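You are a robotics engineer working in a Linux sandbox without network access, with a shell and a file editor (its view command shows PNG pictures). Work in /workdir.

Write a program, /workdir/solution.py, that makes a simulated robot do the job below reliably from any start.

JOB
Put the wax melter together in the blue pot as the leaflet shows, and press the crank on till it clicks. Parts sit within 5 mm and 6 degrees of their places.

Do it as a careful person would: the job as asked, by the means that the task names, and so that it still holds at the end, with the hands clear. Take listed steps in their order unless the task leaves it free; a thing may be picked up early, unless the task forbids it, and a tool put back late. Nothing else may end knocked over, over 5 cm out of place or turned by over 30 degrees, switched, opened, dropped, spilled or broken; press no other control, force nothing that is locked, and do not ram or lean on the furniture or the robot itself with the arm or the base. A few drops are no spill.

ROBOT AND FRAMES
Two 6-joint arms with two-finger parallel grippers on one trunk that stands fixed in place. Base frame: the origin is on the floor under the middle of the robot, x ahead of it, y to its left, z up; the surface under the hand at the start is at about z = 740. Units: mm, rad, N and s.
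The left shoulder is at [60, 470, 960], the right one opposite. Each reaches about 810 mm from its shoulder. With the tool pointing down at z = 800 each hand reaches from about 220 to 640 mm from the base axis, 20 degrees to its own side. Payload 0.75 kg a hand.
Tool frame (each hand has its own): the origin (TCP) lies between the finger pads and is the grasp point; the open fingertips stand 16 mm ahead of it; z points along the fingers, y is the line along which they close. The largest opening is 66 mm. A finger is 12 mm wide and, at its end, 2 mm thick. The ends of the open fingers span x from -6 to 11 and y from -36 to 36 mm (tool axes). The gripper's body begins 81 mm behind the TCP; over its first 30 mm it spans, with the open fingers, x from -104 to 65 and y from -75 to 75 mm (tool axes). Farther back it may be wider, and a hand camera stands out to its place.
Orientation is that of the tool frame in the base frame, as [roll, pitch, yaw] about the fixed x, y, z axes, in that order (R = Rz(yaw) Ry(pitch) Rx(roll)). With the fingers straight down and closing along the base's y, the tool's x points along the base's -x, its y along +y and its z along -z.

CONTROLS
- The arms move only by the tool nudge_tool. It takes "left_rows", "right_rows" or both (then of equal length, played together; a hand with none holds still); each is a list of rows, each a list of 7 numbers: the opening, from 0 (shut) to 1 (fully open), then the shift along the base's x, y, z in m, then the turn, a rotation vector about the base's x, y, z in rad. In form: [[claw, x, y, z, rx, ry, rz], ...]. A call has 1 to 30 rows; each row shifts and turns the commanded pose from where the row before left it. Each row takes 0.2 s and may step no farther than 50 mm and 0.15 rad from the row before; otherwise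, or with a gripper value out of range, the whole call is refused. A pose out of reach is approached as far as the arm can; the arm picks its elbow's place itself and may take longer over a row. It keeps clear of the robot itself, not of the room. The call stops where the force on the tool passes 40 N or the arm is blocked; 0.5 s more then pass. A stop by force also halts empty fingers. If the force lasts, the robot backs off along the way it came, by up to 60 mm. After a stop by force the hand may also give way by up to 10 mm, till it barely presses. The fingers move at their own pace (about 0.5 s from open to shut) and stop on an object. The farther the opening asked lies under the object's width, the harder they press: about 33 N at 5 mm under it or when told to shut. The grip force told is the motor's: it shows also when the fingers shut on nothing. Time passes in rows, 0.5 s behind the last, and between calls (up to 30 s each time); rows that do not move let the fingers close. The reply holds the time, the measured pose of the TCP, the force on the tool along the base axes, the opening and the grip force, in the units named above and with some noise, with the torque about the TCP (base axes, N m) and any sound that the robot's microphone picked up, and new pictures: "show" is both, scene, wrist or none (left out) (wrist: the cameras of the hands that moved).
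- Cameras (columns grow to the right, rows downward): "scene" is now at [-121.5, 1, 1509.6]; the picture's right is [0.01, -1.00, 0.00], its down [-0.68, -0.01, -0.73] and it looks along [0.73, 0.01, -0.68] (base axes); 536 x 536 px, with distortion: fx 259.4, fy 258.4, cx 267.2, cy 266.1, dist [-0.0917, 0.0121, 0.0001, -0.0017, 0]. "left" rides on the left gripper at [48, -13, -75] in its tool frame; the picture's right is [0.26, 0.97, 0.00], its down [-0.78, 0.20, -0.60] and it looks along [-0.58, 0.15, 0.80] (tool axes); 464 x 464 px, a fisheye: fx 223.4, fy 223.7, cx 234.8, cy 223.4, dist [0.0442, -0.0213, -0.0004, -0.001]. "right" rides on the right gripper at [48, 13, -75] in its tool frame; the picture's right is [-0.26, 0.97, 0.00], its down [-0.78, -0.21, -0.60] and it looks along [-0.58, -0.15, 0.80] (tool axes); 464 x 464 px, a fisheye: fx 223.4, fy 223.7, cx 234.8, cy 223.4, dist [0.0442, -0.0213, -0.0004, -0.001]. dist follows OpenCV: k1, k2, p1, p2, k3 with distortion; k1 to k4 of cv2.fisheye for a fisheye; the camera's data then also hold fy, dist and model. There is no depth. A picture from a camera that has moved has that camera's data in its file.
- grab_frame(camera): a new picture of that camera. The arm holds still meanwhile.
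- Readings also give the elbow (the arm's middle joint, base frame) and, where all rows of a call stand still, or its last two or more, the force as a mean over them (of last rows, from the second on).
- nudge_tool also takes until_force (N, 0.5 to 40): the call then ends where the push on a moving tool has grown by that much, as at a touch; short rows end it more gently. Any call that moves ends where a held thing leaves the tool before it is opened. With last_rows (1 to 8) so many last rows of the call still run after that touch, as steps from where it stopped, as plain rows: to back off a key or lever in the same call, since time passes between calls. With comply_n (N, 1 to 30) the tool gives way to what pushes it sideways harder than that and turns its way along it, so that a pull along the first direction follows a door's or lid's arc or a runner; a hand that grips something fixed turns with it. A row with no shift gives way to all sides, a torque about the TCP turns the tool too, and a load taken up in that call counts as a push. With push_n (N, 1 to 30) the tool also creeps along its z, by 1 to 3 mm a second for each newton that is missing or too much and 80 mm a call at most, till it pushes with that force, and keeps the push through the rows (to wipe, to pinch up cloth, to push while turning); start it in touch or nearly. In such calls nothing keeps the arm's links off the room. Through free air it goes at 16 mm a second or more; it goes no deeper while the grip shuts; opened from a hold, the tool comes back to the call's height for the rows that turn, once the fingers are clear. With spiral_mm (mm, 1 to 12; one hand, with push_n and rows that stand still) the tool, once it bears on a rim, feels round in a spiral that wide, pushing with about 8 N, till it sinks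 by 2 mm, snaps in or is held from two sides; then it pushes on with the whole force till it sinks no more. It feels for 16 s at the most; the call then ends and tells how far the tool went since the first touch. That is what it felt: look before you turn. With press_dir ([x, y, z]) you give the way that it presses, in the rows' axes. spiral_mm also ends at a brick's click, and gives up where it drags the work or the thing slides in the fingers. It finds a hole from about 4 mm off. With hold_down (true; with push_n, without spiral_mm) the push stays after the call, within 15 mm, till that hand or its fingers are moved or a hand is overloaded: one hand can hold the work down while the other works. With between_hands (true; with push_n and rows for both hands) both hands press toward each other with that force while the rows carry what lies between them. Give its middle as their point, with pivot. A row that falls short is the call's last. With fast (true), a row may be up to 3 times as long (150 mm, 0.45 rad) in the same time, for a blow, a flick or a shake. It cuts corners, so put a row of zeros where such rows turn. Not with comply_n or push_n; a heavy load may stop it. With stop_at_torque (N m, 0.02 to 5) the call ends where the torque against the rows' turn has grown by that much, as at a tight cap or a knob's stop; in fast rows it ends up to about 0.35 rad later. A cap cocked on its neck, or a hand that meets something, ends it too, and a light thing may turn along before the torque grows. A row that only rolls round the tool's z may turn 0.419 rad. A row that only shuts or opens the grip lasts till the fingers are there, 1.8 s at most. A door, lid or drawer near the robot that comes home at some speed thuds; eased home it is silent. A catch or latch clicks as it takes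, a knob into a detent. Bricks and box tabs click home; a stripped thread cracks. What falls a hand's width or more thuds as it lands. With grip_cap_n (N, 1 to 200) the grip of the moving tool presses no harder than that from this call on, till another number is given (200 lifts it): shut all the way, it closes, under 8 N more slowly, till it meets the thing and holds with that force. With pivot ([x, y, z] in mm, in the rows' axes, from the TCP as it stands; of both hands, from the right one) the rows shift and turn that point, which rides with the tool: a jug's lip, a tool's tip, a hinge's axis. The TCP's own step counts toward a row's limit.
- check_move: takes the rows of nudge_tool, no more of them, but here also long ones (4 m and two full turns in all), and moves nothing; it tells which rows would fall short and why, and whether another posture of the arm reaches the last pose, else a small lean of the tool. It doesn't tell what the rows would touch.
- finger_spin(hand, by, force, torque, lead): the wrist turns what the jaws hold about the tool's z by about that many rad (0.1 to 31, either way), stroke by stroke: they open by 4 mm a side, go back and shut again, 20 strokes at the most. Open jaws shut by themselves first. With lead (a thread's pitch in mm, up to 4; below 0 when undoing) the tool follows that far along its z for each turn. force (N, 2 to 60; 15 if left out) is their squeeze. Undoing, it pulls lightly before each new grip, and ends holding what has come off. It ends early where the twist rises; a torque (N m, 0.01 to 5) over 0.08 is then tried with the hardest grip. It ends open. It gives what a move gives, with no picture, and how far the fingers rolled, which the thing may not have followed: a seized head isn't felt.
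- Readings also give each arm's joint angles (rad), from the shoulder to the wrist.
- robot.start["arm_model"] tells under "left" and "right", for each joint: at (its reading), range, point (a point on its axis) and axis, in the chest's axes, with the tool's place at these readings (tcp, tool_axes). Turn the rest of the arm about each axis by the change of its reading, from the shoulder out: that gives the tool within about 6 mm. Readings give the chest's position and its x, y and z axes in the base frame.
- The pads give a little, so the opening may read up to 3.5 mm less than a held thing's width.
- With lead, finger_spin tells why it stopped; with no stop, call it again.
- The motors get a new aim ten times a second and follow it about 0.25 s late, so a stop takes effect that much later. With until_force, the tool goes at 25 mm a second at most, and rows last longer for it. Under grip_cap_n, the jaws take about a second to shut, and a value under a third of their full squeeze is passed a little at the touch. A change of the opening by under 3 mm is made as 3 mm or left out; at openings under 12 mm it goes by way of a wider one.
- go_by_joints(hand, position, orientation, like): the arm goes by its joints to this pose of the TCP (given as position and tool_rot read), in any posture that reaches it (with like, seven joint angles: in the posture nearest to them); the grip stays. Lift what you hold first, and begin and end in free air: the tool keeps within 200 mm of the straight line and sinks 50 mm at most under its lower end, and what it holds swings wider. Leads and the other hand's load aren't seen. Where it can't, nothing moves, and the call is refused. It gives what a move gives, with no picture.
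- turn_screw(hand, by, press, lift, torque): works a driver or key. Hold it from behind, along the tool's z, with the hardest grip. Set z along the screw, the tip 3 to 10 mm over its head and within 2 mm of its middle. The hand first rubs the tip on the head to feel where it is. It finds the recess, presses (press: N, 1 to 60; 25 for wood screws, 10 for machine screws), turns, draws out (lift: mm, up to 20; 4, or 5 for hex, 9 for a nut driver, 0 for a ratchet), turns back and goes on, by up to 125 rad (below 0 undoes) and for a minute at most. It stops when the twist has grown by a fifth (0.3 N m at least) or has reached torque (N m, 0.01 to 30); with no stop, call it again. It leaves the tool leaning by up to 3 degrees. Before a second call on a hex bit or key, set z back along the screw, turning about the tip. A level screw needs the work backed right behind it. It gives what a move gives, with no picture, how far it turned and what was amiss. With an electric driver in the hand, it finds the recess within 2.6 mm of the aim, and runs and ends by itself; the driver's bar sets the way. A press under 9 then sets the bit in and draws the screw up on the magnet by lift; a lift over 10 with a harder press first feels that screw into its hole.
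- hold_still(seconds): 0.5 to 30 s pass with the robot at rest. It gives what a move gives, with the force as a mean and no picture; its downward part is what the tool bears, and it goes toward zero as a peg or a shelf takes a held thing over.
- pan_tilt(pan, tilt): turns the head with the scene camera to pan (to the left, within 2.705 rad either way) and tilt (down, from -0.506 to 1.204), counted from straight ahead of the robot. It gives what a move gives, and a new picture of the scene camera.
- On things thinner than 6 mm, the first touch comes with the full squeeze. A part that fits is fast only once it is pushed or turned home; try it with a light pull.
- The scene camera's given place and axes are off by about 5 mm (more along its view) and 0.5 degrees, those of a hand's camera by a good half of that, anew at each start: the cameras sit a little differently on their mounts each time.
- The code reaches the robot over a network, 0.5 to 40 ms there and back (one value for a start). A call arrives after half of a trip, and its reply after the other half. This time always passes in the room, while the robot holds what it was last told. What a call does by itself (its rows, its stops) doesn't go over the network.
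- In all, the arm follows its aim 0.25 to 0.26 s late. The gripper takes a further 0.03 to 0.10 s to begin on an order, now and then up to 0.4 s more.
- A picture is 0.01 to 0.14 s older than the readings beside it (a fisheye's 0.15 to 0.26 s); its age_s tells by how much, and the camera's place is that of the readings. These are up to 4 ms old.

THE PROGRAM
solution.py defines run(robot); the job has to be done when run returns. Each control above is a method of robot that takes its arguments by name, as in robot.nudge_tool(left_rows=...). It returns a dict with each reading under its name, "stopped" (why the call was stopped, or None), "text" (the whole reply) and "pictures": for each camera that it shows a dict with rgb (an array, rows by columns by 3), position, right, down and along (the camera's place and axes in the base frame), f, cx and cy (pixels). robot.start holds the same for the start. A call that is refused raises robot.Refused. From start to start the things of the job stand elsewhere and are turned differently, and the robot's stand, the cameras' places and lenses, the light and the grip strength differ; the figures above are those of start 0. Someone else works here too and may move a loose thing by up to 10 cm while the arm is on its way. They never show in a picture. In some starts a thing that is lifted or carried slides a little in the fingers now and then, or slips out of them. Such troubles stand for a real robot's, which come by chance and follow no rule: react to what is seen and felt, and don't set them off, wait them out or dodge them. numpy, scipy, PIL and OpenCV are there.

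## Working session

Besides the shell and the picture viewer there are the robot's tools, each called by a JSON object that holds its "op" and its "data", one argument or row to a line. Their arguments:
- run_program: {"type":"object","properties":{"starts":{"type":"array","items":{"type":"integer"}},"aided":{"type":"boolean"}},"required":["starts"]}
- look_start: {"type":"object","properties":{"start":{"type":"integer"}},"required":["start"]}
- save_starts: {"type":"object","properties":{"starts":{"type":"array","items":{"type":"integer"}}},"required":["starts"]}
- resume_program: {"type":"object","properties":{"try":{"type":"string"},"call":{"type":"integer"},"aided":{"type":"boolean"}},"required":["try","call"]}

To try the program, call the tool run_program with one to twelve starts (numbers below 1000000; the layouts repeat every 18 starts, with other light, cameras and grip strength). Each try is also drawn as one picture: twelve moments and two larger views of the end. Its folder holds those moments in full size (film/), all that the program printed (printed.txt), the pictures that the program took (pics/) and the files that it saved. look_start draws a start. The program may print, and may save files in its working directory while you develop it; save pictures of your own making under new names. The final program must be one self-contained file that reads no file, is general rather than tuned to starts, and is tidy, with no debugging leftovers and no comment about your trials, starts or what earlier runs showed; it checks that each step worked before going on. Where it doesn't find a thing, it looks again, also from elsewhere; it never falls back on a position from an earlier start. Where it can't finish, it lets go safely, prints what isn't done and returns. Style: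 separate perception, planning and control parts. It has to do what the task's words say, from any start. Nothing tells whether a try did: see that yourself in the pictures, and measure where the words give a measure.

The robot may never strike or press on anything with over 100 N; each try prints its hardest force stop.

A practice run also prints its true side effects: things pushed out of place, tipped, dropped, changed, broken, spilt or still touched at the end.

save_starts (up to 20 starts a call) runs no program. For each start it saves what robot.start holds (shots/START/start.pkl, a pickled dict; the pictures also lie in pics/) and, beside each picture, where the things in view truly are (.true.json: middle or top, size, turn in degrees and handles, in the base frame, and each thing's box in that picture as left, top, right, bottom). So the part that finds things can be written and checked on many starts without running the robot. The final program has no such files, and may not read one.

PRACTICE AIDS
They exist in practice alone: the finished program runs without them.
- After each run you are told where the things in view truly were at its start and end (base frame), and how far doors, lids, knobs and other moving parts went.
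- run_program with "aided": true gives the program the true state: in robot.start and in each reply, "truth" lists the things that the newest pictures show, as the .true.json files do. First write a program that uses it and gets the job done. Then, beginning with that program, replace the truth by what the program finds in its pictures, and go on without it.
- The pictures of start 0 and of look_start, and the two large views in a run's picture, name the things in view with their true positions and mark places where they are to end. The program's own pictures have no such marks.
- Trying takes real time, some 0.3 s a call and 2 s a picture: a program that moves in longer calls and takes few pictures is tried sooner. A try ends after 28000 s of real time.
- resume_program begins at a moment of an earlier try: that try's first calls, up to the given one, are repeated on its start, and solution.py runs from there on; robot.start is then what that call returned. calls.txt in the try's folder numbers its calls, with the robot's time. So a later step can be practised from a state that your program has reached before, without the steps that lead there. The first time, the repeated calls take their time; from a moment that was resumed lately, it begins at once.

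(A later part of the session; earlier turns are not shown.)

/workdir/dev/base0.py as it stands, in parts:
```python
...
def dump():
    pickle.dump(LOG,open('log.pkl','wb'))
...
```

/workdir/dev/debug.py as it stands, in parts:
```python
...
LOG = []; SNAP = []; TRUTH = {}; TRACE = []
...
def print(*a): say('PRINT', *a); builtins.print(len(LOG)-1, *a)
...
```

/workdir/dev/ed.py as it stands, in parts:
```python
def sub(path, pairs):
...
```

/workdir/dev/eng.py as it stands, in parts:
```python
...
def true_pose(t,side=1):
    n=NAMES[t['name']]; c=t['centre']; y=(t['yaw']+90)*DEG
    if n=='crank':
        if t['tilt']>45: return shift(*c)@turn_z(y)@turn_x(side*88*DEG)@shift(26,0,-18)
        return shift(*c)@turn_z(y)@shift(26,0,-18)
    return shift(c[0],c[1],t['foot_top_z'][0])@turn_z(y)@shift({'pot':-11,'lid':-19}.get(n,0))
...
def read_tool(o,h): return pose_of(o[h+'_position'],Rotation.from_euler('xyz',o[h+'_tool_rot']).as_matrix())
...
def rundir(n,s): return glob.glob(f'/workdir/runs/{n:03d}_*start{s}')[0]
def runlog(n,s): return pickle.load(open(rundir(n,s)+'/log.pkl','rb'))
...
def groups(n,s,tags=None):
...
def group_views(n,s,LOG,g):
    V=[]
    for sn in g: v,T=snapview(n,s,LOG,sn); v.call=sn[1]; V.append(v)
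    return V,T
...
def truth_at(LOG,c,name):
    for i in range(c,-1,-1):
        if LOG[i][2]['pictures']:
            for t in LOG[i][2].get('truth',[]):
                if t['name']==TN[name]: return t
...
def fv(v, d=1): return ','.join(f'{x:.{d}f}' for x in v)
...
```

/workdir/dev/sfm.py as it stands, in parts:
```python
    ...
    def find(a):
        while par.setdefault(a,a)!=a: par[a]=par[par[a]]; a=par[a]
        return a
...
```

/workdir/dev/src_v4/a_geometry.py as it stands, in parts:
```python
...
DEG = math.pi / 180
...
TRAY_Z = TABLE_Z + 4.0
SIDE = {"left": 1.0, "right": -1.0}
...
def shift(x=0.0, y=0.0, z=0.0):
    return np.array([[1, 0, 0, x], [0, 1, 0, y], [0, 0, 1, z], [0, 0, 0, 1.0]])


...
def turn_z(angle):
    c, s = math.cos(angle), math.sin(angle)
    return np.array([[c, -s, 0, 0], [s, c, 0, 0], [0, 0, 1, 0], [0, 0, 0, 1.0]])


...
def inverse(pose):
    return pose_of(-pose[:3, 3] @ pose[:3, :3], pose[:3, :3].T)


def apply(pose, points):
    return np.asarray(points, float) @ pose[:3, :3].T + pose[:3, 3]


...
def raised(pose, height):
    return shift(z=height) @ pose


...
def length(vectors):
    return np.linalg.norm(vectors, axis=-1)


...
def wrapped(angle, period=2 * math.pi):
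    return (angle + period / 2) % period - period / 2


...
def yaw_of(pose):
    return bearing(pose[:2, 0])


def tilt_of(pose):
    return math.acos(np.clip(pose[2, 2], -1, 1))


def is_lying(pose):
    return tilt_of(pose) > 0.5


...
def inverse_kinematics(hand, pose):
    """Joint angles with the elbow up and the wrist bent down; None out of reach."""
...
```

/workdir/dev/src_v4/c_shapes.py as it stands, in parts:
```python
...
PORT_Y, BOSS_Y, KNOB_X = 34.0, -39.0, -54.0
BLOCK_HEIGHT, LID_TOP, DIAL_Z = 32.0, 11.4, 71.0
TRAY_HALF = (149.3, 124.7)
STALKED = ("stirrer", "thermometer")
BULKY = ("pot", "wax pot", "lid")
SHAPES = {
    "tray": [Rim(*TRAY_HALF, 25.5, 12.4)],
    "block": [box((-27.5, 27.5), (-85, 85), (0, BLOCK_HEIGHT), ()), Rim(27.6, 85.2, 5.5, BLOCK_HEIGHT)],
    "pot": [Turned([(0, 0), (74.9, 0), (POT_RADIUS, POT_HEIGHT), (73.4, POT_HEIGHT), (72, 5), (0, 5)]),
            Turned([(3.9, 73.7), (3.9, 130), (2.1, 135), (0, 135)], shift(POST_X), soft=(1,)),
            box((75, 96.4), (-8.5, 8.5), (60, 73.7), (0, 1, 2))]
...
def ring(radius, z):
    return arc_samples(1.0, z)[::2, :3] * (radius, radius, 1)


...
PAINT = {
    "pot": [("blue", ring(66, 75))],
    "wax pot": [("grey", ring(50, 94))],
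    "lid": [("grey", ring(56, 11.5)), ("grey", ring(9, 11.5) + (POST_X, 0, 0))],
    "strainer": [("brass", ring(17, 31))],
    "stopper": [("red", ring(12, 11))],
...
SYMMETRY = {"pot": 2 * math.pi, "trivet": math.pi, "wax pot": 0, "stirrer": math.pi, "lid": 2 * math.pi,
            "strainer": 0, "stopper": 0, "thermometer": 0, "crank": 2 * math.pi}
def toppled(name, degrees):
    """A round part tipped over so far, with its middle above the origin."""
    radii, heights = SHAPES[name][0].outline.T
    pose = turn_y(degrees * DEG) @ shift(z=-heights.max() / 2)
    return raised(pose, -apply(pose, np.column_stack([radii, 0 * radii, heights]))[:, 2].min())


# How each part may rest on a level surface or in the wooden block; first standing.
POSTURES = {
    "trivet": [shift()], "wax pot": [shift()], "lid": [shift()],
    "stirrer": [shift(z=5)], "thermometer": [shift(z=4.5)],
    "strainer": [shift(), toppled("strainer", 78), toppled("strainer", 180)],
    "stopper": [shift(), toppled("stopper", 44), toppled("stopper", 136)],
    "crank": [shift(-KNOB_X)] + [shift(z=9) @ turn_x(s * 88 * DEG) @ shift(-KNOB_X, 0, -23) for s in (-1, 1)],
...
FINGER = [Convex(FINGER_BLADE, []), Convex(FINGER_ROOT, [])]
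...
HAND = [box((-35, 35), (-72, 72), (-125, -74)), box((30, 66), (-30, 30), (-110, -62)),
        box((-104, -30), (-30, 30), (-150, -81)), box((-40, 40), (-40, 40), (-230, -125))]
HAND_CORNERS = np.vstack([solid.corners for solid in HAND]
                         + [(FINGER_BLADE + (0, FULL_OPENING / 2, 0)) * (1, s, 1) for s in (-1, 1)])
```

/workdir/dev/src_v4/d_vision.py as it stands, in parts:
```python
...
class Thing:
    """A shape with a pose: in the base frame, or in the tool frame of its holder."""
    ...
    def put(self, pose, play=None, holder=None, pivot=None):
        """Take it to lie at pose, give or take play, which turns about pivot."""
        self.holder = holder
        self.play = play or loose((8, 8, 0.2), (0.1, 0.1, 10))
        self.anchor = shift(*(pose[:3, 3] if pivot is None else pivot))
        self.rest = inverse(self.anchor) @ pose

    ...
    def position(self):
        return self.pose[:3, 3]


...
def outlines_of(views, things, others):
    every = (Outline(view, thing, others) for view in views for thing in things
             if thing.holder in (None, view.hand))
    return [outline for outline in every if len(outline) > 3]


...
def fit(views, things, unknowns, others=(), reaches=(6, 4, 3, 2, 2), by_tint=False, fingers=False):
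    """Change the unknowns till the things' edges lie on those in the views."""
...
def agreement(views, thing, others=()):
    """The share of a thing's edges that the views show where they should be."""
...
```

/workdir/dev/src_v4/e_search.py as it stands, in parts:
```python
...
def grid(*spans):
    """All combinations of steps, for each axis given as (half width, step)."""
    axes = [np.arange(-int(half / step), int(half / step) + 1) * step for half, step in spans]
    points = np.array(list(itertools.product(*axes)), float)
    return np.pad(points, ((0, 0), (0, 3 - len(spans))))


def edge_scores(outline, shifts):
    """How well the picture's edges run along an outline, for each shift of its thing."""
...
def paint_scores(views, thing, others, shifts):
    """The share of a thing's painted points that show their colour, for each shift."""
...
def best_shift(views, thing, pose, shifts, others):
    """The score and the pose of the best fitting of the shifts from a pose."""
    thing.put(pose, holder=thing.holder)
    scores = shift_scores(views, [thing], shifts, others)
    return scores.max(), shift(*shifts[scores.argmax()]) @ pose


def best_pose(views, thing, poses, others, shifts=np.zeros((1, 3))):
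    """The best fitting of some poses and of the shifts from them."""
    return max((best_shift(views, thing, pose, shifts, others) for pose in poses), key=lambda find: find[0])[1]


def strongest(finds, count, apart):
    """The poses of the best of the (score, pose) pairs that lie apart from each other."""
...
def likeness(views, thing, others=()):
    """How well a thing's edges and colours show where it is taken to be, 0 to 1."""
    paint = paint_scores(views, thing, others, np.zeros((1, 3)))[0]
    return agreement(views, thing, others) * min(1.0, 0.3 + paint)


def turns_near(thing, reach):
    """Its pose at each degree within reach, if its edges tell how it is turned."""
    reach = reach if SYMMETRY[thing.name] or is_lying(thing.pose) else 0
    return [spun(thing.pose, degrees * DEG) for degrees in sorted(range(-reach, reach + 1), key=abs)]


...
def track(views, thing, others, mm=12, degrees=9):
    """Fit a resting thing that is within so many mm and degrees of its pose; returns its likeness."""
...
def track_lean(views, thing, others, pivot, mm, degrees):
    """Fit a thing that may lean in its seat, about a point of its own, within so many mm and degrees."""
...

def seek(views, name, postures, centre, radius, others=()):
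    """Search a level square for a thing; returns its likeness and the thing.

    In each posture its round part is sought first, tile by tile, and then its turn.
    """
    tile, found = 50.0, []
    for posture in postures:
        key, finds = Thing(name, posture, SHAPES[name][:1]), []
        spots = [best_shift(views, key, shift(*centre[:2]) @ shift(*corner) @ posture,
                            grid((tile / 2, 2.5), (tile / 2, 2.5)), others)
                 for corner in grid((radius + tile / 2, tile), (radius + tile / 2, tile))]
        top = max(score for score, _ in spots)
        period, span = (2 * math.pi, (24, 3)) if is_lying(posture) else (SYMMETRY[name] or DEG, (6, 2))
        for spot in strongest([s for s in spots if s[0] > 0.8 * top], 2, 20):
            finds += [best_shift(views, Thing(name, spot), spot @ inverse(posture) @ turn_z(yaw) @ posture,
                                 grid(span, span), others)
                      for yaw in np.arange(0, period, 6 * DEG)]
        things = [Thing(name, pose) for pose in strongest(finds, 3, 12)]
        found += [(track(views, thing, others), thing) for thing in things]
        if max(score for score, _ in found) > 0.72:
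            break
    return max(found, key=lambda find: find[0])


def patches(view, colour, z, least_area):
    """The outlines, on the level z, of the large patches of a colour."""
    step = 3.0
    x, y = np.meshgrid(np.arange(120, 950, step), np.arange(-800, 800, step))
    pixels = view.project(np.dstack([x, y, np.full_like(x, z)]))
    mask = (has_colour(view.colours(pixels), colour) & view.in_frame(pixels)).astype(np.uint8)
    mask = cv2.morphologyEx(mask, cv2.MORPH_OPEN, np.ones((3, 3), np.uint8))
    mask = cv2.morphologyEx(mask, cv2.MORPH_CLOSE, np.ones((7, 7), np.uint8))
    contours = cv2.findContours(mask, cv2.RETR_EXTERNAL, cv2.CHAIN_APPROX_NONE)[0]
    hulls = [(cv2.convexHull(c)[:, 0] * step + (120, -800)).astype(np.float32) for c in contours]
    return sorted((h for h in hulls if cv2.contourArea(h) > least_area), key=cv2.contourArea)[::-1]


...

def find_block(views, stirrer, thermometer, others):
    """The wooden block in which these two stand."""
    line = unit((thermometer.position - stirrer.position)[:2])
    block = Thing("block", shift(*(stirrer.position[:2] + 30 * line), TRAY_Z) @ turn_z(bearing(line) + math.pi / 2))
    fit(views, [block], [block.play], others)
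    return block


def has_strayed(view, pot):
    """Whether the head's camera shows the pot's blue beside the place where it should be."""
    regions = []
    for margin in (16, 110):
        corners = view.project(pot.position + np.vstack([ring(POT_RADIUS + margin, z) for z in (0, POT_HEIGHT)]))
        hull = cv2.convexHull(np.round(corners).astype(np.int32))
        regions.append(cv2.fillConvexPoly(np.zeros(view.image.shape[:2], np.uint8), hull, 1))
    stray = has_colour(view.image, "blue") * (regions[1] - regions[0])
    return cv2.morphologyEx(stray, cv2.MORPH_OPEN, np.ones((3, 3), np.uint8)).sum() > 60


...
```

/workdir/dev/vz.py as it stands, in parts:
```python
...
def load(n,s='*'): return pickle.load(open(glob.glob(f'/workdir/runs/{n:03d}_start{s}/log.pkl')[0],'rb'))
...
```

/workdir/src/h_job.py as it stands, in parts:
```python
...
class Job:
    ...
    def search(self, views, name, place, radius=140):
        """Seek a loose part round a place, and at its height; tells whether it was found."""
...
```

View /workdir/m1.png

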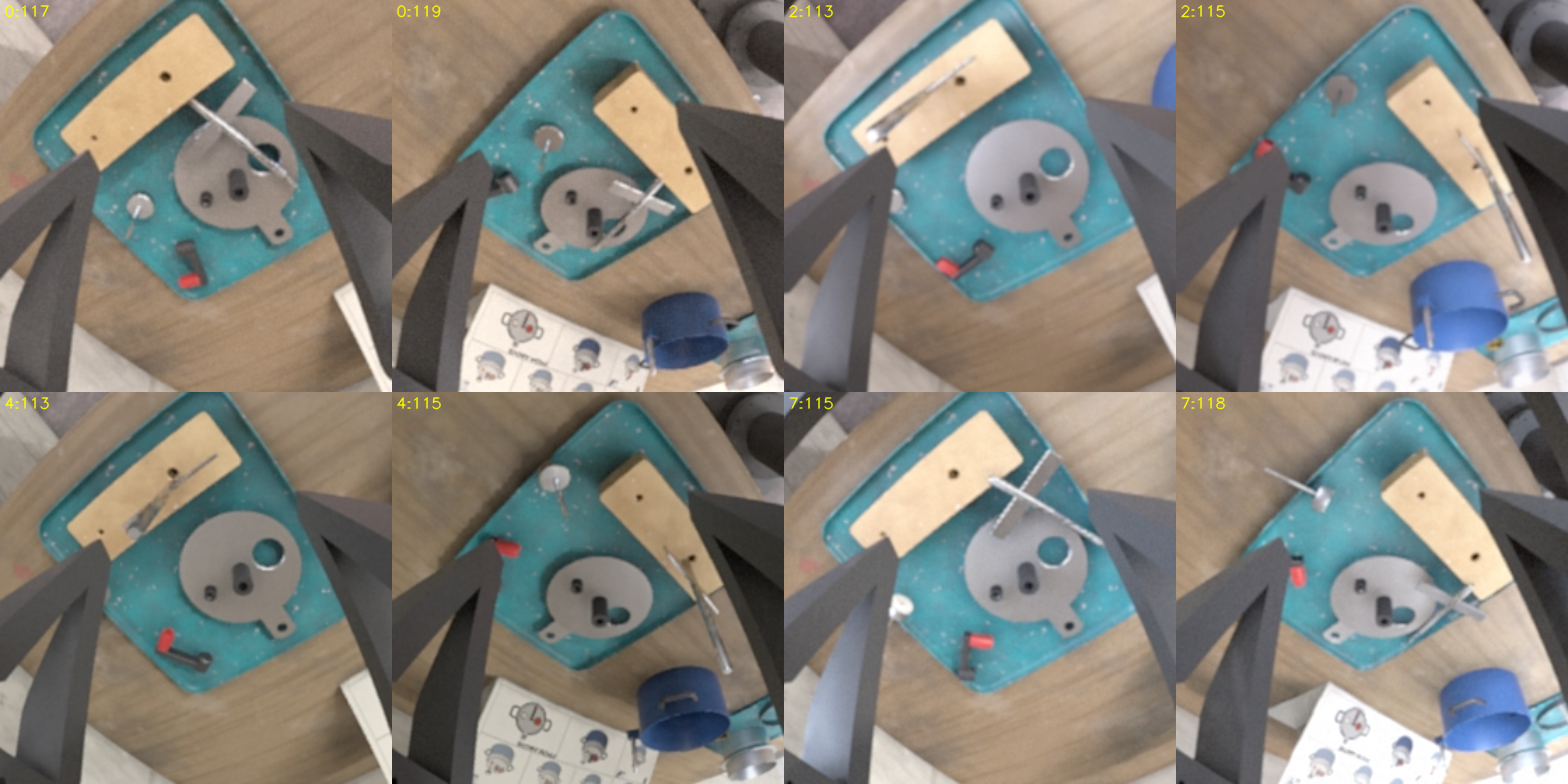

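```bash
cd /workdir/dev && cat > t11.py <<'EOF'
from eng import *
import re
D=[]
for s in (0,2,4,7,9,12):
    for p,t in pickle.load(open(rundir(13,s)+'/body.pkl','rb')):
        m=re.search(r"\(row (\d+): ([^;]*)",t)
        if not m: D.append((p,None)); continue
        if 'body' in m.group(2): D.append((p,int(m.group(1))))
        else: print(m.group(1),m.group(2),inverse_kinematics('right',raised(p,-10*(int(m.group(1))-1))))
print(len(D),sum(r is not None for p,r in D))
for p,r in sorted(D,key=lambda d:d[0][1,3]):
    if r:
        P=raised(p,-10*(r-1.5)); C=apply(P,HAND_CORNERS)
        print(r,'tcp',fv(P[:3,3],0),'lean',round(180-tilt_of(P)/DEG),'wrist',fv(apply(P,(0,0,-200)),0),'body',fv(apply(P,(0,0,-100)),0),'minx',fv(C[C[:,0].argmin()],0),'minr %.0f'%length(C[:,:2]).min())
pickle.dump(D,open('body_all.pkl','wb'))
EOF
python t11.py | tail -60
```

```text
20 tcp 146,-76,855 lean 29 wrist 80,-145,1031 body 113,-111,943 minx 17,-153,1038 minr 88
29 tcp 249,-75,765 lean 5 wrist 239,-90,964 body 244,-82,865 minx 164,-71,886 minr 179
21 tcp 211,-71,845 lean 17 wrist 164,-107,1036 body 187,-89,941 minx 102,-107,1052 minr 134
25 tcp 220,-64,805 lean 31 wrist 117,-64,976 body 168,-64,891 minx 67,-24,982 minr 71
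23 tcp 220,-55,825 lean 21 wrist 201,-125,1011 body 211,-90,918 minx 129,-86,938 minr 150
20 tcp 175,-53,855 lean 38 wrist 104,-153,1013 body 140,-103,934 minx 43,-171,1012 minr 102
20 tcp 138,-51,855 lean 28 wrist 61,-103,1032 body 100,-77,944 minx -2,-98,1041 minr 48
22 tcp 216,-50,835 lean 6 wrist 205,-66,1034 body 211,-58,935 minx 130,-46,956 minr 138
20 tcp 169,-47,855 lean 16 wrist 118,-61,1048 body 143,-54,951 minx 62,-35,1066 minr 71
25 tcp 206,-44,805 lean 6 wrist 185,-47,1004 body 195,-46,904 minx 125,-25,907 minr 128
20 tcp 211,-43,855 lean 8 wrist 192,-61,1053 body 202,-52,954 minx 125,-83,969 minr 131
25 tcp 212,-42,805 lean 19 wrist 148,-51,994 body 180,-46,900 minx 95,-18,1010 minr 97
20 tcp 155,-42,855 lean 14 wrist 113,-68,1049 body 134,-55,952 minx 53,-59,1068 minr 64
20 tcp 199,-37,855 lean 37 wrist 114,-123,1015 body 157,-80,935 minx 51,-130,1015 minr 96
20 tcp 180,-34,855 lean 5 wrist 165,-41,1054 body 172,-37,955 minx 99,-39,959 minr 107
20 tcp 204,-33,855 lean 40 wrist 189,-160,1009 body 197,-96,932 minx 120,-131,929 minr 138
20 tcp 132,-32,855 lean 22 wrist 69,-71,1041 body 100,-52,948 minx 7,-63,1053 minr 30
19 tcp 204,-31,865 lean 25 wrist 146,-94,1046 body 175,-62,956 minx 85,-85,1063 minr 115
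21 tcp 190,-31,845 lean 43 wrist 56,-56,991 body 123,-43,918 minx -0,-26,986 minr 26
20 tcp 156,-30,855 lean 20 wrist 120,-89,1042 body 138,-60,949 minx 55,-57,960 minr 77
26 tcp 239,-30,795 lean 23 wrist 207,-102,979 body 223,-66,887 minx 144,-47,908 minr 152
27 tcp 245,-30,785 lean 21 wrist 180,-55,972 body 212,-43,879 minx 120,-35,986 minr 125
28 tcp 245,-27,775 lean 13 wrist 200,-28,970 body 223,-27,872 minx 154,12,990 minr 155
22 tcp 208,-27,835 lean 46 wrist 74,-76,975 body 141,-51,905 minx 13,-55,968 minr 57
20 tcp 171,-22,855 lean 25 wrist 164,-106,1037 body 167,-64,946 minx 92,-100,954 minr 100
20 tcp 190,-17,855 lean 27 wrist 193,-108,1033 body 192,-62,944 minx 118,-22,937 minr 120
24 tcp 238,-16,815 lean 29 wrist 186,-97,990 body 212,-57,903 minx 126,-118,997 minr 139
20 tcp 136,-15,855 lean 5 wrist 128,-30,1054 body 132,-22,955 minx 57,8,979 minr 58
27 tcp 244,-15,785 lean 5 wrist 237,-28,984 body 241,-21,885 minx 160,-20,907 minr 161
24 tcp 242,-14,815 lean 37 wrist 161,-104,974 body 201,-59,895 minx 98,-115,974 minr 127
24 tcp 214,-10,815 lean 5 wrist 201,-21,1014 body 207,-16,915 minx 99,4,959 minr 99
20 tcp 161,-10,855 lean 36 wrist 173,-129,1016 body 167,-69,935 minx 91,-33,935 minr 97
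21 tcp 207,-7,845 lean 27 wrist 136,-63,1024 body 172,-35,934 minx 73,-61,1032 minr 94
21 tcp 225,-6,845 lean 37 wrist 127,-76,1004 body 176,-41,925 minx 63,-74,1003 minr 97
20 tcp 170,2,855 lean 1 wrist 170,-2,1055 body 170,0,955 minx 95,-30,979 minr 100
20 tcp 162,8,855 lean 44 wrist 107,-119,1000 body 134,-55,927 minx 51,-148,994 minr 73
25 tcp 231,11,805 lean 33 wrist 122,5,972 body 176,8,889 minx 69,42,975 minr 81
24 tcp 259,13,815 lean 40 wrist 132,-3,969 body 195,5,892 minx 78,31,967 minr 84
21 tcp 195,13,845 lean 27 wrist 153,-68,1023 body 174,-28,934 minx 61,-63,947 minr 64
22 tcp 208,13,835 lean 39 wrist 186,-110,991 body 197,-48,913 minx 129,-71,898 minr 134
23 tcp 225,17,825 lean 37 wrist 155,-80,985 body 190,-31,905 minx 92,-93,987 minr 108
20 tcp 183,18,855 lean 11 wrist 189,-21,1051 body 186,-1,953 minx 89,49,946 minr 98
20 tcp 167,19,855 lean 5 wrist 152,11,1054 body 160,15,955 minx 87,10,959 minr 88
20 tcp 160,21,855 lean 6 wrist 140,12,1054 body 150,16,954 minx 77,23,958 minr 81
28 tcp 245,22,775 lean 20 wrist 247,-46,963 body 246,-12,869 minx 172,27,857 minr 173
27 tcp 240,26,785 lean 0 wrist 240,25,985 body 240,25,885 minx 160,24,910 minr 162
20 tcp 188,26,855 lean 38 wrist 96,-57,1012 body 142,-16,934 minx 32,-61,1011 minr 62
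24 tcp 242,29,815 lean 35 wrist 185,-71,979 body 213,-21,897 minx 125,-94,980 minr 131
20 tcp 183,29,855 lean 37 wrist 115,-71,1014 body 149,-21,935 minx 54,-90,1014 minr 67
24 tcp 267,33,815 lean 42 wrist 134,15,963 body 201,24,889 minx 80,48,958 minr 93
25 tcp 231,36,805 lean 24 wrist 152,19,988 body 192,28,896 minx 96,48,999 minr 108
25 tcp 228,38,805 lean 20 wrist 163,18,993 body 196,28,899 minx 106,42,1008 minr 114
20 tcp 196,38,855 lean 31 wrist 155,-56,1027 body 176,-9,941 minx 93,-20,944 minr 95
26 tcp 239,38,795 lean 5 wrist 236,22,994 body 237,30,895 minx 159,10,917 minr 159
22 tcp 222,46,835 lean 35 wrist 182,-61,999 body 202,-8,917 minx 120,-23,918 minr 122
21 tcp 161,49,845 lean 0 wrist 161,49,1045 body 161,49,945 minx 84,73,919 minr 95
20 tcp 189,51,855 lean 43 wrist 79,-29,1002 body 134,11,929 minx 15,-25,997 minr 29
25 tcp 263,55,805 lean 35 wrist 171,-16,968 body 217,20,887 minx 107,-14,969 minr 108
20 tcp 178,56,855 lean 25 wrist 100,25,1036 body 139,40,946 minx 39,44,1047 minr 59
24 tcp 261,57,815 lean 36 wrist 148,20,976 body 204,39,895 minx 91,50,980 minr 104
```

```bash
cd /workdir/dev && cat > t12.py <<'EOF'
from eng import *
D=pickle.load(open('body_all.pkl','rb'))
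R=[]
for p,r in D:
    P=raised(p,-10*((r or 29.5)-1.5)); R.append((length(P[:2,3]),P[2,3],bool(r),180-tilt_of(P)/DEG,P[0,3],P[1,3],length(apply(P,(0,0,-50))[:2])))
R.sort()
print(' | '.join(f'{r:.0f},{z:.0f}{"B" if b else "f"} l{l:.0f} ({x:.0f},{y:.0f})' for r,z,b,l,x,y,r2 in R if r>205))
EOF
python t12.py
```

```text
206,865B l25 (204,-31) | 206,855B l28 (179,-103) | 207,855B l40 (204,-33) | 207,845B l27 (207,-7) | 209,835B l39 (208,13) | 209,855B l32 (184,-99) | 209,835B l46 (208,-27) | 210,805B l6 (206,-44) | 214,815B l5 (214,-10) | 216,805B l19 (212,-42) | 216,855B l8 (211,-43) | 218,855B l29 (136,-170) | 222,835B l6 (216,-50) | 222,845B l17 (211,-71) | 225,855B l21 (194,-113) | 225,845B l37 (225,-6) | 225,825B l37 (225,17) | 226,835B l35 (222,46) | 227,825B l21 (220,-55) | 228,805B l4 (214,-77) | 228,855B l18 (145,-176) | 229,795B l16 (210,-90) | 229,805B l31 (220,-64) | 231,805B l20 (228,38) | 232,805B l33 (231,11) | 234,805B l24 (231,36) | 239,815B l29 (238,-16) | 240,855B l5 (146,-190) | 241,835B l12 (220,-98) | 241,795B l23 (239,-30) | 241,785B l0 (240,26) | 242,815B l37 (242,-14) | 242,795B l5 (239,38) | 244,855B l8 (166,-179) | 244,815B l35 (242,29) | 245,785B l5 (244,-15) | 245,865B l33 (186,-160) | 245,845B l43 (204,-136) | 246,775B l20 (245,22) | 247,775B l13 (245,-27) | 247,815B l42 (231,-86) | 247,855B l16 (190,-158) | 247,815B l19 (235,-76) | 247,785B l21 (245,-30) | 248,855B l33 (133,-209) | 250,760f l4 (244,-53) | 252,855B l30 (154,-199) | 254,760f l13 (253,-18) | 255,835B l31 (206,-149) | 257,760f l11 (252,50) | 257,760f l14 (251,55) | 258,855B l23 (143,-214) | 258,855B l21 (171,-193) | 259,815B l40 (259,13) | 259,825B l37 (218,-141) | 260,835B l20 (215,-147) | 260,765B l5 (249,-75) | 262,760f l29 (258,-42) | 262,760f l3 (262,10) | 263,760f l30 (258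,-51) | 263,855B l14 (182,-190) | 263,785B l7 (245,-97) | 266,765B l10 (252,-84) | 267,835B l27 (219,-152) | 267,815B l36 (261,57) | 268,795B l5 (213,-163) | 268,805B l35 (263,55) | 268,865B l45 (153,-220) | 269,815B l42 (267,33) | 271,835B l15 (213,-168) | 272,855B l23 (190,-195) | 275,815B l3 (228,-152) | 276,845B l33 (218,-169) | 277,855B l20 (160,-226) | 277,855B l14 (146,-236) | 278,805B l17 (237,-145) | 282,865B l38 (147,-241) | 283,775B l14 (250,-132) | 283,855B l39 (170,-226) | 284,795B l19 (230,-166) | 286,805B l28 (241,-153) | 289,855B l26 (156,-243) | 292,760f l18 (267,-118) | 293,855B l12 (186,-226) | 293,835B l44 (228,-184) | 293,855B l45 (233,-178) | 293,855B l36 (150,-252) | 294,825B l41 (235,-178) | 295,845B l35 (194,-222) | 298,825B l22 (208,-214) | 301,815B l19 (245,-175) | 302,855B l36 (187,-237) | 304,760f l2 (261,-157) | 307,785B l18 (234,-199) | 310,795B l5 (230,-208) | 311,775B l16 (263,-166) | 312,835B l40 (256,-178) | 314,835B l37 (197,-245) | 316,855B l6 (186,-255) | 328,765B l1 (220,-243) | 329,815B l20 (233,-232) | 351,760f l2 (246,-251) | 357,775B l35 (262,-242) | 358,835B l44 (251,-256) | 361,760f l0 (259,-252)
```

```bash
cd /workdir/dev && cat > t12.py <<'EOF'
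from eng import *
from scipy.optimize import least_squares
D=pickle.load(open('body_all.pkl','rb'))
B=[raised(p,-10*(r-1.5)) for p,r in D if r]; F=[raised(p,-280) for p,r in D if not r]
def gap(P,v):
    X,Z,R,d,x,R2,d2,x2=v
    def g(pt):
        c=apply(P,pt); e=np.array([c[0]-X,c[2]-Z]); return length(np.maximum(e,0))+min(e.max(),0)
    return min(g((x,0,-d))-R,g((x2,0,-d2))-R2)
r=least_squares(lambda v:[gap(P,v) for P in B],[200,810,45,0,0,60,60,0]); print(r.x,r.fun.std(),r.fun.max(),r.fun.min(),np.round([gap(P,r.x) for P in F]))
for d in (0,20,30,40,50,60):
  for X in (240,245,250,255):
    for Z in (870,880,890,900,910,920):
        f=lambda P:(apply(P,(0,0,-d))[[0,2]]<(X,Z)).all()
        m=sum(not f(P) for P in B)
        if m<2: print(d,X,Z,m,sum(f(P) for P in F),len(F))
EOF
python t12.py; grep -h SHOVE ../runs/01[012]_*/trace.txt | awk '{print $4,$6}' | sort | head -12
```

```text
[215.81 866.72   1.11  12.26  -7.47  32.27  88.   -24.12] 5.998537306048906 14.486736690698187 -18.55236017429825 [ 12.  13.   9.  29.   2.  19.  16. -10.  32.  14. -23.]
30 255 900 1 6 11
30 255 910 1 6 11
30 255 920 1 6 11
40 255 910 1 6 11
40 255 920 1 6 11
50 255 920 1 6 11
60 255 920 0 6 11
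(231.1,-70.1,822.2 t148.0)
(231.6,58.3,822.8 t148.0)
(231.7,-81.7,809.3 t155.0)
(232.4,-64.1,795.0 t155.0)
(232.5,50.3,810.5 t148.0)
(233.6,73.8,795.0 t155.0)
(236.2,-76.7,823.3 t155.0)
(238.5,62.0,809.0 t155.0)
(238.6,-83.6,809.0 t155.0)
(242.0,63.9,809.3 t155.0)
(246.1,24.6,807.7 t148.0)
(248.6,63.6,794.6 t155.0)
```

```bash
cd /workdir/dev && cat > t12.py <<'EOF'
from eng import *
import re
for s in (0,2,4,7,9,12):
    R=[]
    for p,t in pickle.load(open(rundir(13,s)+'/body.pkl','rb')):
        m=re.search(r"\(row (\d+): ([^;]*)",t); r=int(m.group(1)) if m else None
        P=raised(p,-10*((r or 29.5)-1.5)); c=apply(P,(0,0,-50)); R.append((c[0],c[1],c[2],bool(r),inverse_kinematics('right',P)))
    print(s,' | '.join(f'{x:.0f},{y:.0f},{z:.0f}{"B" if b else "f"}' for x,y,z,b,q in sorted(R,key=lambda r:r[0]) if x>190))
EOF
python t12.py; grep -H SHOVE ../runs/01[012]_*/trace.txt | awk '{print $4,$6,$3,$1}' | sort | head -22; grep SHOVE ../runs/012_start46/trace.txt
```

```text
0 199,-80,893B | 200,-99,843B | 203,-160,882B | 203,-208,871B | 207,-7,865B | 214,-106,884B | 215,-73,872B | 219,-243,815B | 220,-271,871B | 221,-166,849B | 227,9,854B | 231,-158,853B | 241,-102,835B | 244,44,809f | 245,-252,810f | 247,-79,815B | 257,-76,803f
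2 199,-94,852B | 200,-65,894B | 204,10,847B | 204,-178,883B | 208,-173,879B | 211,-80,855B | 213,-193,941B | 219,-203,833B | 225,-36,859B | 230,-181,862B | 234,28,852B | 243,-142,823B
4 195,-131,902B | 200,-24,885B | 200,-45,855B | 212,33,852B | 214,-170,842B | 222,-37,855B | 224,-247,862B | 228,4,856B | 229,-36,832B | 231,-48,841B | 242,-60,804f | 249,-48,873B | 256,-270,816B | 258,-130,808f | 259,-252,810f | 261,57,1095B
7 191,-40,900B | 194,-64,848B | 196,-44,852B | 203,-18,874B | 212,32,851B | 232,48,855B | 233,-264,813B | 234,-27,824B | 250,-171,823B | 261,-158,810f
9 198,-180,890B | 207,-47,905B | 211,-13,865B | 212,19,876B | 214,-54,885B | 224,-173,873B | 227,-90,862B | 229,-212,845B | 240,37,846B | 240,25,835B | 240,-53,810f | 251,-93,814B | 253,-29,809f | 260,9,810f
12 200,-90,894B | 209,-164,845B | 209,-195,887B | 224,-209,862B | 228,-155,865B | 238,34,845B | 242,-18,835B | 245,5,822B | 250,43,809f
(231.1,-70.1,822.2 t148.0) right ../runs/010_start32/trace.txt:391
(231.6,58.3,822.8 t148.0) left ../runs/011_start37/trace.txt:376
(231.7,-81.7,809.3 t155.0) right ../runs/012_start43/trace.txt:399
(232.4,-64.1,795.0 t155.0) right ../runs/012_start50/trace.txt:413
(232.5,50.3,810.5 t148.0) left ../runs/011_start35/trace.txt:394
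(233.6,73.8,795.0 t155.0) left ../runs/012_start50/trace.txt:413
(236.2,-76.7,823.3 t155.0) right ../runs/011_start37/trace.txt:376
(238.5,62.0,809.0 t155.0) left ../runs/010_start25/trace.txt:370
(238.6,-83.6,809.0 t155.0) right ../runs/010_start25/trace.txt:370
(242.0,63.9,809.3 t155.0) left ../runs/012_start43/trace.txt:399
(246.1,24.6,807.7 t148.0) left ../runs/011_start34/trace.txt:432
(248.6,63.6,794.6 t155.0) left ../runs/010_start32/trace.txt:391
(249.9,-81.0,809.2 t155.0) right ../runs/012_start51/trace.txt:381
(251.6,64.1,809.2 t155.0) left ../runs/012_start51/trace.txt:381
(253.2,-91.0,810.9 t155.0) right ../runs/011_start35/trace.txt:394
(259.1,-87.1,808.7 t155.0) right ../runs/010_start33/trace.txt:372
(262.4,-40.9,779.9 t140.0) right ../runs/012_start46/trace.txt:377
(266.6,60.3,808.7 t155.0) left ../runs/010_start33/trace.txt:372
(270.2,96.1,824.0 t148.0) left ../runs/010_start20/trace.txt:496
(270.7,-75.4,794.9 t148.0) right ../runs/010_start31/trace.txt:352
(273.3,48.2,822.9 t148.0) left ../runs/010_start31/trace.txt:352
(273.5,-126.6,822.2 t155.0) right ../runs/011_start34/trace.txt:432
377 SHOVE left (280.5,62.1,823.1 y135.7 t155.0) q 1.17,0.39,1.96,-0.45,0.41,0.72 way 166.0,-8.0,0.0
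377 SHOVE right (262.4,-40.9,779.9 y-152.0 t140.0) q 1.35,0.57,1.98,-1.45,0.50,2.10 way 166.0,-8.0,0.0
414 SHOVE left (425.7,86.2,808.7 y124.8 t148.0) q 0.80,0.55,1.78,0.31,0.28,-0.49 way 32.1,-19.9,0.0
414 SHOVE right (404.3,-37.9,794.7 y-144.4 t148.0) q 0.98,0.65,1.66,-0.57,0.35,0.79 way 32.1,-19.9,0.0
```

```bash
cd /workdir/dev && cat > t12.py <<'EOF'
from eng import *
from scipy.optimize import least_squares
D=pickle.load(open('body_all.pkl','rb'))
B=[raised(p,-10*(r-1.5)) for p,r in D if r and r>5]; F=[raised(p,-280) for p,r in D if not r]
def dense(C): return np.vstack([a+(b-a)*np.linspace(0,1,8)[:,None] for a,b in itertools.combinations(C,2)])
def pts(w): return np.vstack([dense(s.corners) for s in HAND]+[dense((s.corners+(0,w/2,0))*(1,k,1)) for s in FINGER for k in (-1,1)])
PO,PS=pts(66),pts(0)
def gap(P,v,pt=PO):
    X,Z,R=v; c=apply(P,pt); e=np.column_stack([c[:,0]-X,c[:,2]-Z]); return (length(np.maximum(e,0))+np.minimum(e.max(1),0)).min()-R
r=least_squares(lambda v:[gap(P,v) for P in B],[150,810,15],loss='soft_l1',f_scale=3); print(r.x,r.fun.std(),np.sort(r.fun)[[0,3,-4,-1]],np.round([gap(P,r.x) for P in F]))
for n in (10,11,12):
  for d in sorted(glob.glob(f'/workdir/runs/{n:03d}_*')):
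    s=d.split('start')[-1]; LOG,_=runlog(n,s)
    g=[(gap(read_tool(l[2],h),r.x,PO if l[2][h+'_gripper_width']>40 else PS),i,h,l[2][h+'_gripper_width']) for i,l in enumerate(LOG) for h in SIDE if h+'_position' in l[2] and l[2][h+'_position'][0]<290]
    if min(g)[0]<25: print(n,s,min(g))
EOF
python t12.py
```

```text
[197.96 858.84 -23.3 ] 4.120808061124761 [-18.11 -11.4    3.22   5.92] [ -3.   6.  -6.  10. -15.   1.   9.   0.  11.  -3.  -2.]
10 18 (np.float64(19.967008590417223), 395, 'left', 0.0)
10 20 (np.float64(8.131596897277845), 508, 'left', 0.0)
10 24 (np.float64(15.3195085819345), 466, 'left', 0.0)
10 25 (np.float64(-0.9298124067705515), 375, 'left', 0.0)Traceback (most recent call last):
  File "/workdir/dev/t12.py", line 15, in <module>
    if min(g)[0]<25: print(n,s,min(g))
       ~~~^^^
ValueError: min() iterable argument is empty
```

```bash
cd /workdir/dev && cat > t12.py <<'EOF'
from eng import *
Q=[]
for n in (10,11,12):
  for d in sorted(glob.glob(f'/workdir/runs/{n:03d}_*')):
    s=d.split('start')[-1]; LOG,_=runlog(n,s)
    if s in ('46','49'): continue
    q=np.array([inverse_kinematics(h,read_tool(l[2],h)) for l in LOG for h in SIDE if h+'_position' in l[2]])
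    Q.append([q.min(0),q.max(0)])
Q=np.array(Q); print(np.sort(Q[:,0],0)[:5]); print(np.sort(Q[:,1],0)[-5:])
EOF
python t12.py; cd ..; grep -h "seek" runs/01[012]_*/trace.txt | awk '{n=$3; s=$4; if(n=="wax"){s=$5}; a[n]=a[n]" "s} END{for(k in a) print k, a[k]}' | while read k v; do echo $k $(echo $v | tr ' ' '\n' | sort | head -8 | tr '\n' ' ') ... $(echo $v | tr ' ' '\n' | sort | tail -1); done
```

```text
[[-0.29 -0.74  0.37 -1.32  0.2  -2.51]
 [-0.19 -0.62  0.38 -1.29  0.23 -2.5 ]
 [-0.19 -0.54  0.39 -1.26  0.24 -2.41]
 [-0.14 -0.52  0.39 -1.13  0.25 -2.24]
 [-0.14 -0.51  0.39 -1.13  0.25 -2.23]]
[[1.34 1.14 2.49 1.08 2.06 2.75]
 [1.36 1.15 2.5  1.09 2.07 2.75]
 [1.36 1.16 2.5  1.09 2.07 2.76]
 [1.42 1.16 2.51 1.38 2.08 2.81]
 [1.42 1.16 2.57 1.62 2.12 2.82]]
trivet 0.71 0.71 0.71 0.72 0.72 0.73 0.73 0.73 ... 0.77
strainer 0.47 0.63 0.63 0.64 0.65 0.65 0.65 0.66 ... 0.76
thermometer 0.56 0.60 0.61 0.61 0.62 0.62 0.63 0.63 ... 0.74
lid 0.54 0.55 0.55 0.57 0.58 0.59 0.59 0.59 ... 0.90
wax 0.67 0.68 0.69 0.69 0.69 0.70 0.70 0.71 ... 0.77
stirrer 0.44 0.50 0.55 0.57 0.59 0.59 0.59 0.60 ... 0.70
stopper 0.74 0.76 0.78 0.78 0.79 0.79 0.79 0.79 ... 0.86
pot 0.61 0.66 0.69 0.70 0.70 0.70 0.71 0.71 ... 0.86
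crank 0.77 0.78 0.78 0.79 0.79 0.80 0.80 0.81 ... 0.87
```

```bash
cd /workdir/dev && python - <<'EOF'
from ed import sub
sub('src/c_shapes.py',[
('''BLOCK_HEIGHT, LID_TOP, DIAL_Z = 32.0, 11.4, 71.0
''','''BLOCK_HEIGHT, LID_TOP, DIAL_Z = 32.0, 11.4, 71.0
BLOCK_HOLES = {"stirrer": (0, 30, 5), "thermometer": (0, -61, 4.5)}
'''),
('''    "lid": [("grey", ring(56''','''    "stirrer": [("grey", np.array([(-4, 0, z) for z in range(10, 140, 16)] + [(-2, y, 37) for y in (-40, -20, 20, 40)]))],
    "lid": [("grey", ring(56'''),
('''    "stirrer": [shift(z=5)], "thermometer": [shift(z=4.5)],
''','''    "stirrer": [shift(z=5), shift(z=BLOCK_HEIGHT)] + [raised(toppled("stirrer", 90), z) for z in (0, LID_TOP)],
    "thermometer": [shift(z=4.5), toppled("thermometer", 180), toppled("thermometer", 90)],
'''),
('# How each part may rest on a level surface or in the wooden block; first standing.','# How each part may rest on a tray or on what lies there; first as it is laid out.'),
])
sub('src/e_search.py',[
(('def seek(views','def patches('),'''def likely_poses(views, name, posture, centre, radius, others):
    """Where in a level square a thing may be in a posture.

    Its round part is sought first, tile by tile, and then its turn; a long lying thing is sought whole.
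    """
    tile, whole = 50.0, name in STALKED and abs(posture[2, 2]) < 0.5
    key = Thing(name, posture, SHAPES[name][:None if whole else 1])
    spots = [best_shift(views, key, shift(*centre[:2]) @ shift(*corner) @ turn_z(yaw) @ posture,
                        grid(*[(tile / 2, 3.5 if whole else 2.5)] * 2), others)
             for corner in grid(*[(radius + tile / 2, tile)] * 2)
             for yaw in (np.arange(0, 2 * math.pi, 8 / key.radius) if whole else [0])]
    if whole:
        return strongest(spots, 6, 15)
    top = max(score for score, _ in spots)
    period, span = (2 * math.pi, (24, 3)) if abs(posture[2, 2]) < 0.9 else (SYMMETRY[name] or DEG, (6, 2))
    finds = [best_shift(views, Thing(name, spot), spot @ inverse(posture) @ turn_z(yaw) @ posture,
                        grid(span, span), others)
             for spot in strongest([s for s in spots if s[0] > 0.8 * top], 3, 20)
             for yaw in np.arange(0, period, 6 * DEG)]
    return strongest(finds, 3, 12)


def seek(views, name, postures, centre, radius, others=()):
    """Search a level square for a thing in one of some postures; returns its likeness and the thing."""
    found = []
    for posture in postures:
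        for pose in likely_poses(views, name, posture, centre, radius, others):
            thing = Thing(name, pose)
            if name in STALKED and is_lying(pose):
                track_lean(views, thing, others, thing.middle, 9, 20)
            found.append((track(views, thing, others), thing))
        if max(score for score, _ in found) > (0.58 if name in STALKED else 0.72):
            break
    return max(found, key=lambda find: find[0])


'''),
(('def find_block(','def has_strayed('),'''def find_block(views, thermometer, others):
    """The wooden block in which the thermometer stands."""
    block, hole = Thing("block", shift()), shift(*BLOCK_HOLES["thermometer"][:2])
    poses = [shift(*thermometer.position[:2], TRAY_Z) @ turn_z(yaw) @ inverse(hole) for yaw in np.arange(0, 360, 2) * DEG]
    block.put(best_pose(views, block, poses, others, grid((2, 2), (2, 2))))
    fit(views, [block], [block.play], others)
    return block


def seek_in_block(views, name, block, others):
    """Look for a part in its hole in the block; returns its likeness and the part."""
    thing = Thing(name, block.pose @ shift(*BLOCK_HOLES[name]))
    thing.put(best_pose(views, thing, turns_near(thing, 90), others, grid((2, 1), (2, 1))))
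    return track(views, thing, others, 2), thing


'''),
])
EOF
cat > t13.py <<'EOF'
# block + stirrer in survey views
from eng import *
for n in map(int,sys.argv[1:]):
  for d in sorted(glob.glob(f'/workdir/runs/{n:03d}_*')):
    s=d.split('start')[-1]
    LOG,G=groups(n,s,('search',)); g=[g for g in G if g[0][2]=='right' and any(t[0]=='thermometer' for t in g[0][5])][0][:4]
    V,T=group_views(n,s,LOG,g); T=[t for t in T if t.name!='stirrer']; t0=time.time()
    b=find_block(V,next(t for t in T if t.name=='thermometer'),T); sc,st=seek_in_block(V,'stirrer',b,T+[b])
    e=lambda t:fv(np.append((t.pose-true_pose(truth_at(LOG,44,t.name)))[:2,3],wrapped(yaw_of(t.pose)-yaw_of(true_pose(truth_at(LOG,44,t.name))),math.pi)/DEG))
    print(n,s,'block %.2f'%likeness(V,b,T),e(b),'stirrer %.2f'%sc,'agr %.2f'%agreement(V,st,T+[b]),'paint %.2f'%paint_scores(V,st,T+[b],np.zeros((1,3)))[0],e(st),'%.0fs'%(time.time()-t0),flush=True)
EOF
python t13.py 12 & python t13.py 11 > /tmp/o; wait; cat /tmp/o
```

```text
12 27 block 0.84 4.5,-2.5,0.2 stirrer 0.51 agr 0.65 paint 0.49 4.5,-2.8,-0.3 3s
12 42 block 0.82 6.3,3.0,-0.2 stirrer 0.67 agr 0.67 paint 0.79 7.2,2.3,0.2 3s
12 43 block 0.91 -0.0,0.6,-0.3 stirrer 0.64 agr 0.64 paint 0.82 0.1,-0.3,-0.2 3s
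12 44 block 0.90 -2.5,3.4,-0.1 stirrer 0.68 agr 0.68 paint 0.99 -2.2,3.8,-0.6 3s
12 45 block 0.91 6.0,-0.9,-0.4 stirrer 0.69 agr 0.69 paint 0.96 6.6,-0.7,-0.5 3s
12 46 block 0.88 -1.5,4.2,0.6 stirrer 0.69 agr 0.69 paint 0.70 -1.4,4.2,0.6 3s
12 47 block 0.90 0.6,2.2,-0.2 stirrer 0.66 agr 0.66 paint 0.99 0.3,2.7,-1.0 3s
12 48 block 0.90 3.4,0.9,-0.5 stirrer 0.66 agr 0.66 paint 0.94 4.1,0.2,-0.4 3s
12 49 block 0.87 2.5,2.7,0.1 stirrer 0.66 agr 0.66 paint 0.96 0.5,3.1,-0.8 3s
12 50 block 0.85 0.6,3.1,0.1 stirrer 0.68 agr 0.68 paint 0.82 1.1,2.8,0.5 3s
12 51 block 0.85 5.1,1.1,0.4 stirrer 0.61 agr 0.64 paint 0.65 5.5,0.9,0.7 3s
12 54 block 0.78 -0.4,-2.1,-0.1 stirrer 0.51 agr 0.63 paint 0.50 0.1,-2.5,0.1 3s
11 20 block 0.87 -5.2,0.8,-0.3 stirrer 0.62 agr 0.62 paint 0.79 -5.7,2.1,-0.5 3s
11 24 block 0.88 5.9,3.9,0.6 stirrer 0.70 agr 0.70 paint 0.74 5.5,4.0,0.4 3s
11 26 block 0.81 -2.1,3.0,0.1 stirrer 0.59 agr 0.59 paint 0.99 -2.1,3.8,0.1 3s
11 27 block 0.85 5.2,-2.3,0.3 stirrer 0.59 agr 0.65 paint 0.60 5.3,-2.8,0.3 3s
11 29 block 0.87 0.2,3.9,0.4 stirrer 0.50 agr 0.70 paint 0.41 -0.9,4.4,-0.3 3s
11 34 block 0.91 -3.1,1.6,-0.9 stirrer 0.64 agr 0.64 paint 0.99 -2.0,1.4,-1.0 3s
11 35 block 0.88 1.0,2.1,0.2 stirrer 0.60 agr 0.60 paint 0.98 -0.7,1.6,2.4 3s
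11 37 block 0.85 8.7,-1.9,-0.2 stirrer 0.68 agr 0.68 paint 0.97 8.0,-3.3,0.2 3s
11 39 block 0.83 -3.2,1.4,0.4 stirrer 0.67 agr 0.67 paint 0.81 -3.2,1.3,2.2 3s
11 41 block 0.89 7.0,-2.0,-0.0 stirrer 0.67 agr 0.70 paint 0.65 6.8,-3.5,0.1 3s
```

```bash
cd /workdir/dev && cat > t14.py <<'EOF'
# dropped stalked parts
from eng import *
name=sys.argv[1]
if os.environ.get('NP'): PAINT.pop('stirrer',0)
ims=[]
for s in (0,2,4,7,12):
    LOG,SNAP=runlog(13,s); D=[x for x in SNAP if x[0]=='drop']
    for g in ((D[2:4] if name=='stirrer' else D[:2]),D[4:6])[:int(os.environ.get('N',2))]:
        V,T=group_views(13,s,LOG,g); old=next(t for t in T if t.name==name); T=[t for t in T if t.name not in STALKED]; t0=time.time()
        sc,t=seek(V,name,[raised(p,TRAY_Z) for p in POSTURES[name]],old.position,140,T); tr=truth_at(LOG,g[-1][1],name)
        print(s,g[0][1],'%.2f'%sc,fv(apply(t.pose,t.middle)-tr['centre']),'tilt',round(tilt_of(t.pose)/DEG),tr['tilt'],'%.0fs'%(time.time()-t0),flush=True)
EOF
NP=1 python t14.py stirrer > /tmp/o & python t14.py thermometer; wait; cat /tmp/o
```

```text
0 91 0.52 -1.8,-0.7,1.8 tilt 179 180 20s
0 117 0.65 -0.9,-0.4,-0.4 tilt 178 180 3s
2 90 0.58 27.7,212.6,-22.6 tilt 104 180 19s
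2 113 0.59 -71.4,197.3,-23.0 tilt 85 180 19s
4 91 0.43 -49.2,155.8,-5.0 tilt 153 158 20s
4 113 0.56 -37.6,171.7,6.2 tilt 160 158 21s
7 91 0.56 22.0,16.6,-5.0 tilt 84 86 21s
7 115 0.76 2.2,0.7,-1.9 tilt 83 86 19s
12 92 0.56 -2.0,5.9,-0.3 tilt 160 180 22s
12 118 0.53 4.7,6.4,-1.9 tilt 166 180 21s
0 113 0.61 -95.4,-198.0,88.0 tilt 1 90 2s
0 117 0.69 -1.8,1.4,-8.3 tilt 97 90 23s
2 109 0.70 -0.4,-4.0,0.0 tilt 0 0 2s
2 113 0.82 -0.9,-4.0,0.4 tilt 0 0 2s
4 109 0.70 -0.1,-0.1,-0.8 tilt 0 0 2s
4 113 0.66 0.3,-0.7,-26.3 tilt 1 0 1s
7 110 0.65 -41.8,-72.6,-16.0 tilt 87 104 23s
7 115 0.64 -129.8,-66.1,-25.5 tilt 86 104 24s
12 112 0.61 -9.2,-173.2,0.0 tilt 1 0 1s
12 118 0.59 27.8,-178.7,27.1 tilt 1 0 2s
```

```bash
cd /workdir/dev && cat > t14.py <<'EOF'
# dropped stalked parts: all candidates with features
from eng import *
name=sys.argv[1]; OUT=[]
P=PAINT.pop('stirrer')
for s in (0,2,4,7,12):
    LOG,SNAP=runlog(13,s); D=[x for x in SNAP if x[0]=='drop']
    for g in ((D[2:4] if name=='stirrer' else D[:2])+D[4:6],):
        V,T=group_views(13,s,LOG,g); old=next(t for t in T if t.name==name); T=[t for t in T if t.name not in STALKED]; t0=time.time()
        tr=truth_at(LOG,g[-1][1],name); R=[]
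        for p in POSTURES[name]:
            PAINT.pop('stirrer',0)
            if is_lying(p): PAINT['stirrer']=P
            for pose in likely_poses(V,name,raised(p,TRAY_Z),old.position,140,T):
                t=Thing(name,pose)
                if is_lying(pose): track_lean(V,t,T,t.middle,9,20)
                sc=track(V,t,T); O=outlines_of(V,[t],T)
                R.append((sc,length(apply(t.pose,t.middle)-tr['centre']),tilt_of(t.pose)/DEG,[edge_scores(o,np.zeros((1,3)))[0] for o in O],[o.weight.sum() for o in O],paint_scores(V,t,T,np.zeros((1,3)))[0]))
        R.sort(key=lambda r:-r[0]); b=min(R,key=lambda r:r[1]+abs(r[2]-tr['tilt'])); print(s,'tilt',tr['tilt'],'%.0fs'%(time.time()-t0))
        for r in R[:3]+[b]*(b not in R[:3]): print('   %.2f off %.0f tilt %.0f'%r[:3],fv(r[3],2),fv(r[4],0),'p %.2f'%r[5],flush=True)
EOF
python t14.py stirrer > /tmp/o & python t14.py thermometer; wait; cat /tmp/o
```

```text
0 tilt 180 40s
   0.57 off 2 tilt 179 0.47,0.44,0.46,0.48 70,73,70,72 p 0.50
   0.44 off 119 tilt 61 0.17,0.16,0.19,0.26 38,50,43,59 p 0.83
   0.40 off 259 tilt 0 0.39,0.04,0.19 74,78,64 p 0.70
2 tilt 180 41s
   0.44 off 174 tilt 111 0.47,0.69,0.87 6,6,3 p 0.50
   0.44 off 168 tilt 164 0.46,0.32,0.30,0.40 13,33,28,28 p 0.50
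   0.43 off 94 tilt 92 0.33,0.28,0.29,0.37 71,76,63,95 p 0.98
   0.18 off 100 tilt 158 0.14,0.15,0.31,0.22 43,36,36,32 p 0.25
4 tilt 158 41s
   0.49 off 157 tilt 157 0.16,0.31,0.37,0.50 5,23,21,26 p 0.50
   0.38 off 198 tilt 72 0.20,0.24,0.12,-0.01 58,89,67,38 p 0.80
   0.28 off 134 tilt 168 -0.01,0.46,0.10,0.23 29,25,30,26 p 0.50
   0.22 off 84 tilt 107 -0.02,0.00,0.20,0.07 37,29,62,41 p 0.50
7 tilt 86 42s
   0.71 off 4 tilt 82 0.31,0.07,0.50,0.57 59,33,35,81 p 0.92
   0.52 off 28 tilt 86 0.42,0.28,0.34,0.34 58,29,57,75 p 0.80
   0.51 off 259 tilt 99 0.51,0.24,0.37 43,68,63 p 0.98
12 tilt 180 43s
   0.53 off 5 tilt 179 0.55,0.40,0.33,0.42 71,70,71,73 p 0.44
   0.44 off 127 tilt 104 0.25,0.23,0.25,0.18 54,44,72,56 p 0.68
   0.40 off 141 tilt 90 -0.11,0.32,0.11,0.22 12,33,48,40 p 0.96
Still running in the background as job /tmp/bash_jobs.1000/399b07a9de40 (pid 6214).
```

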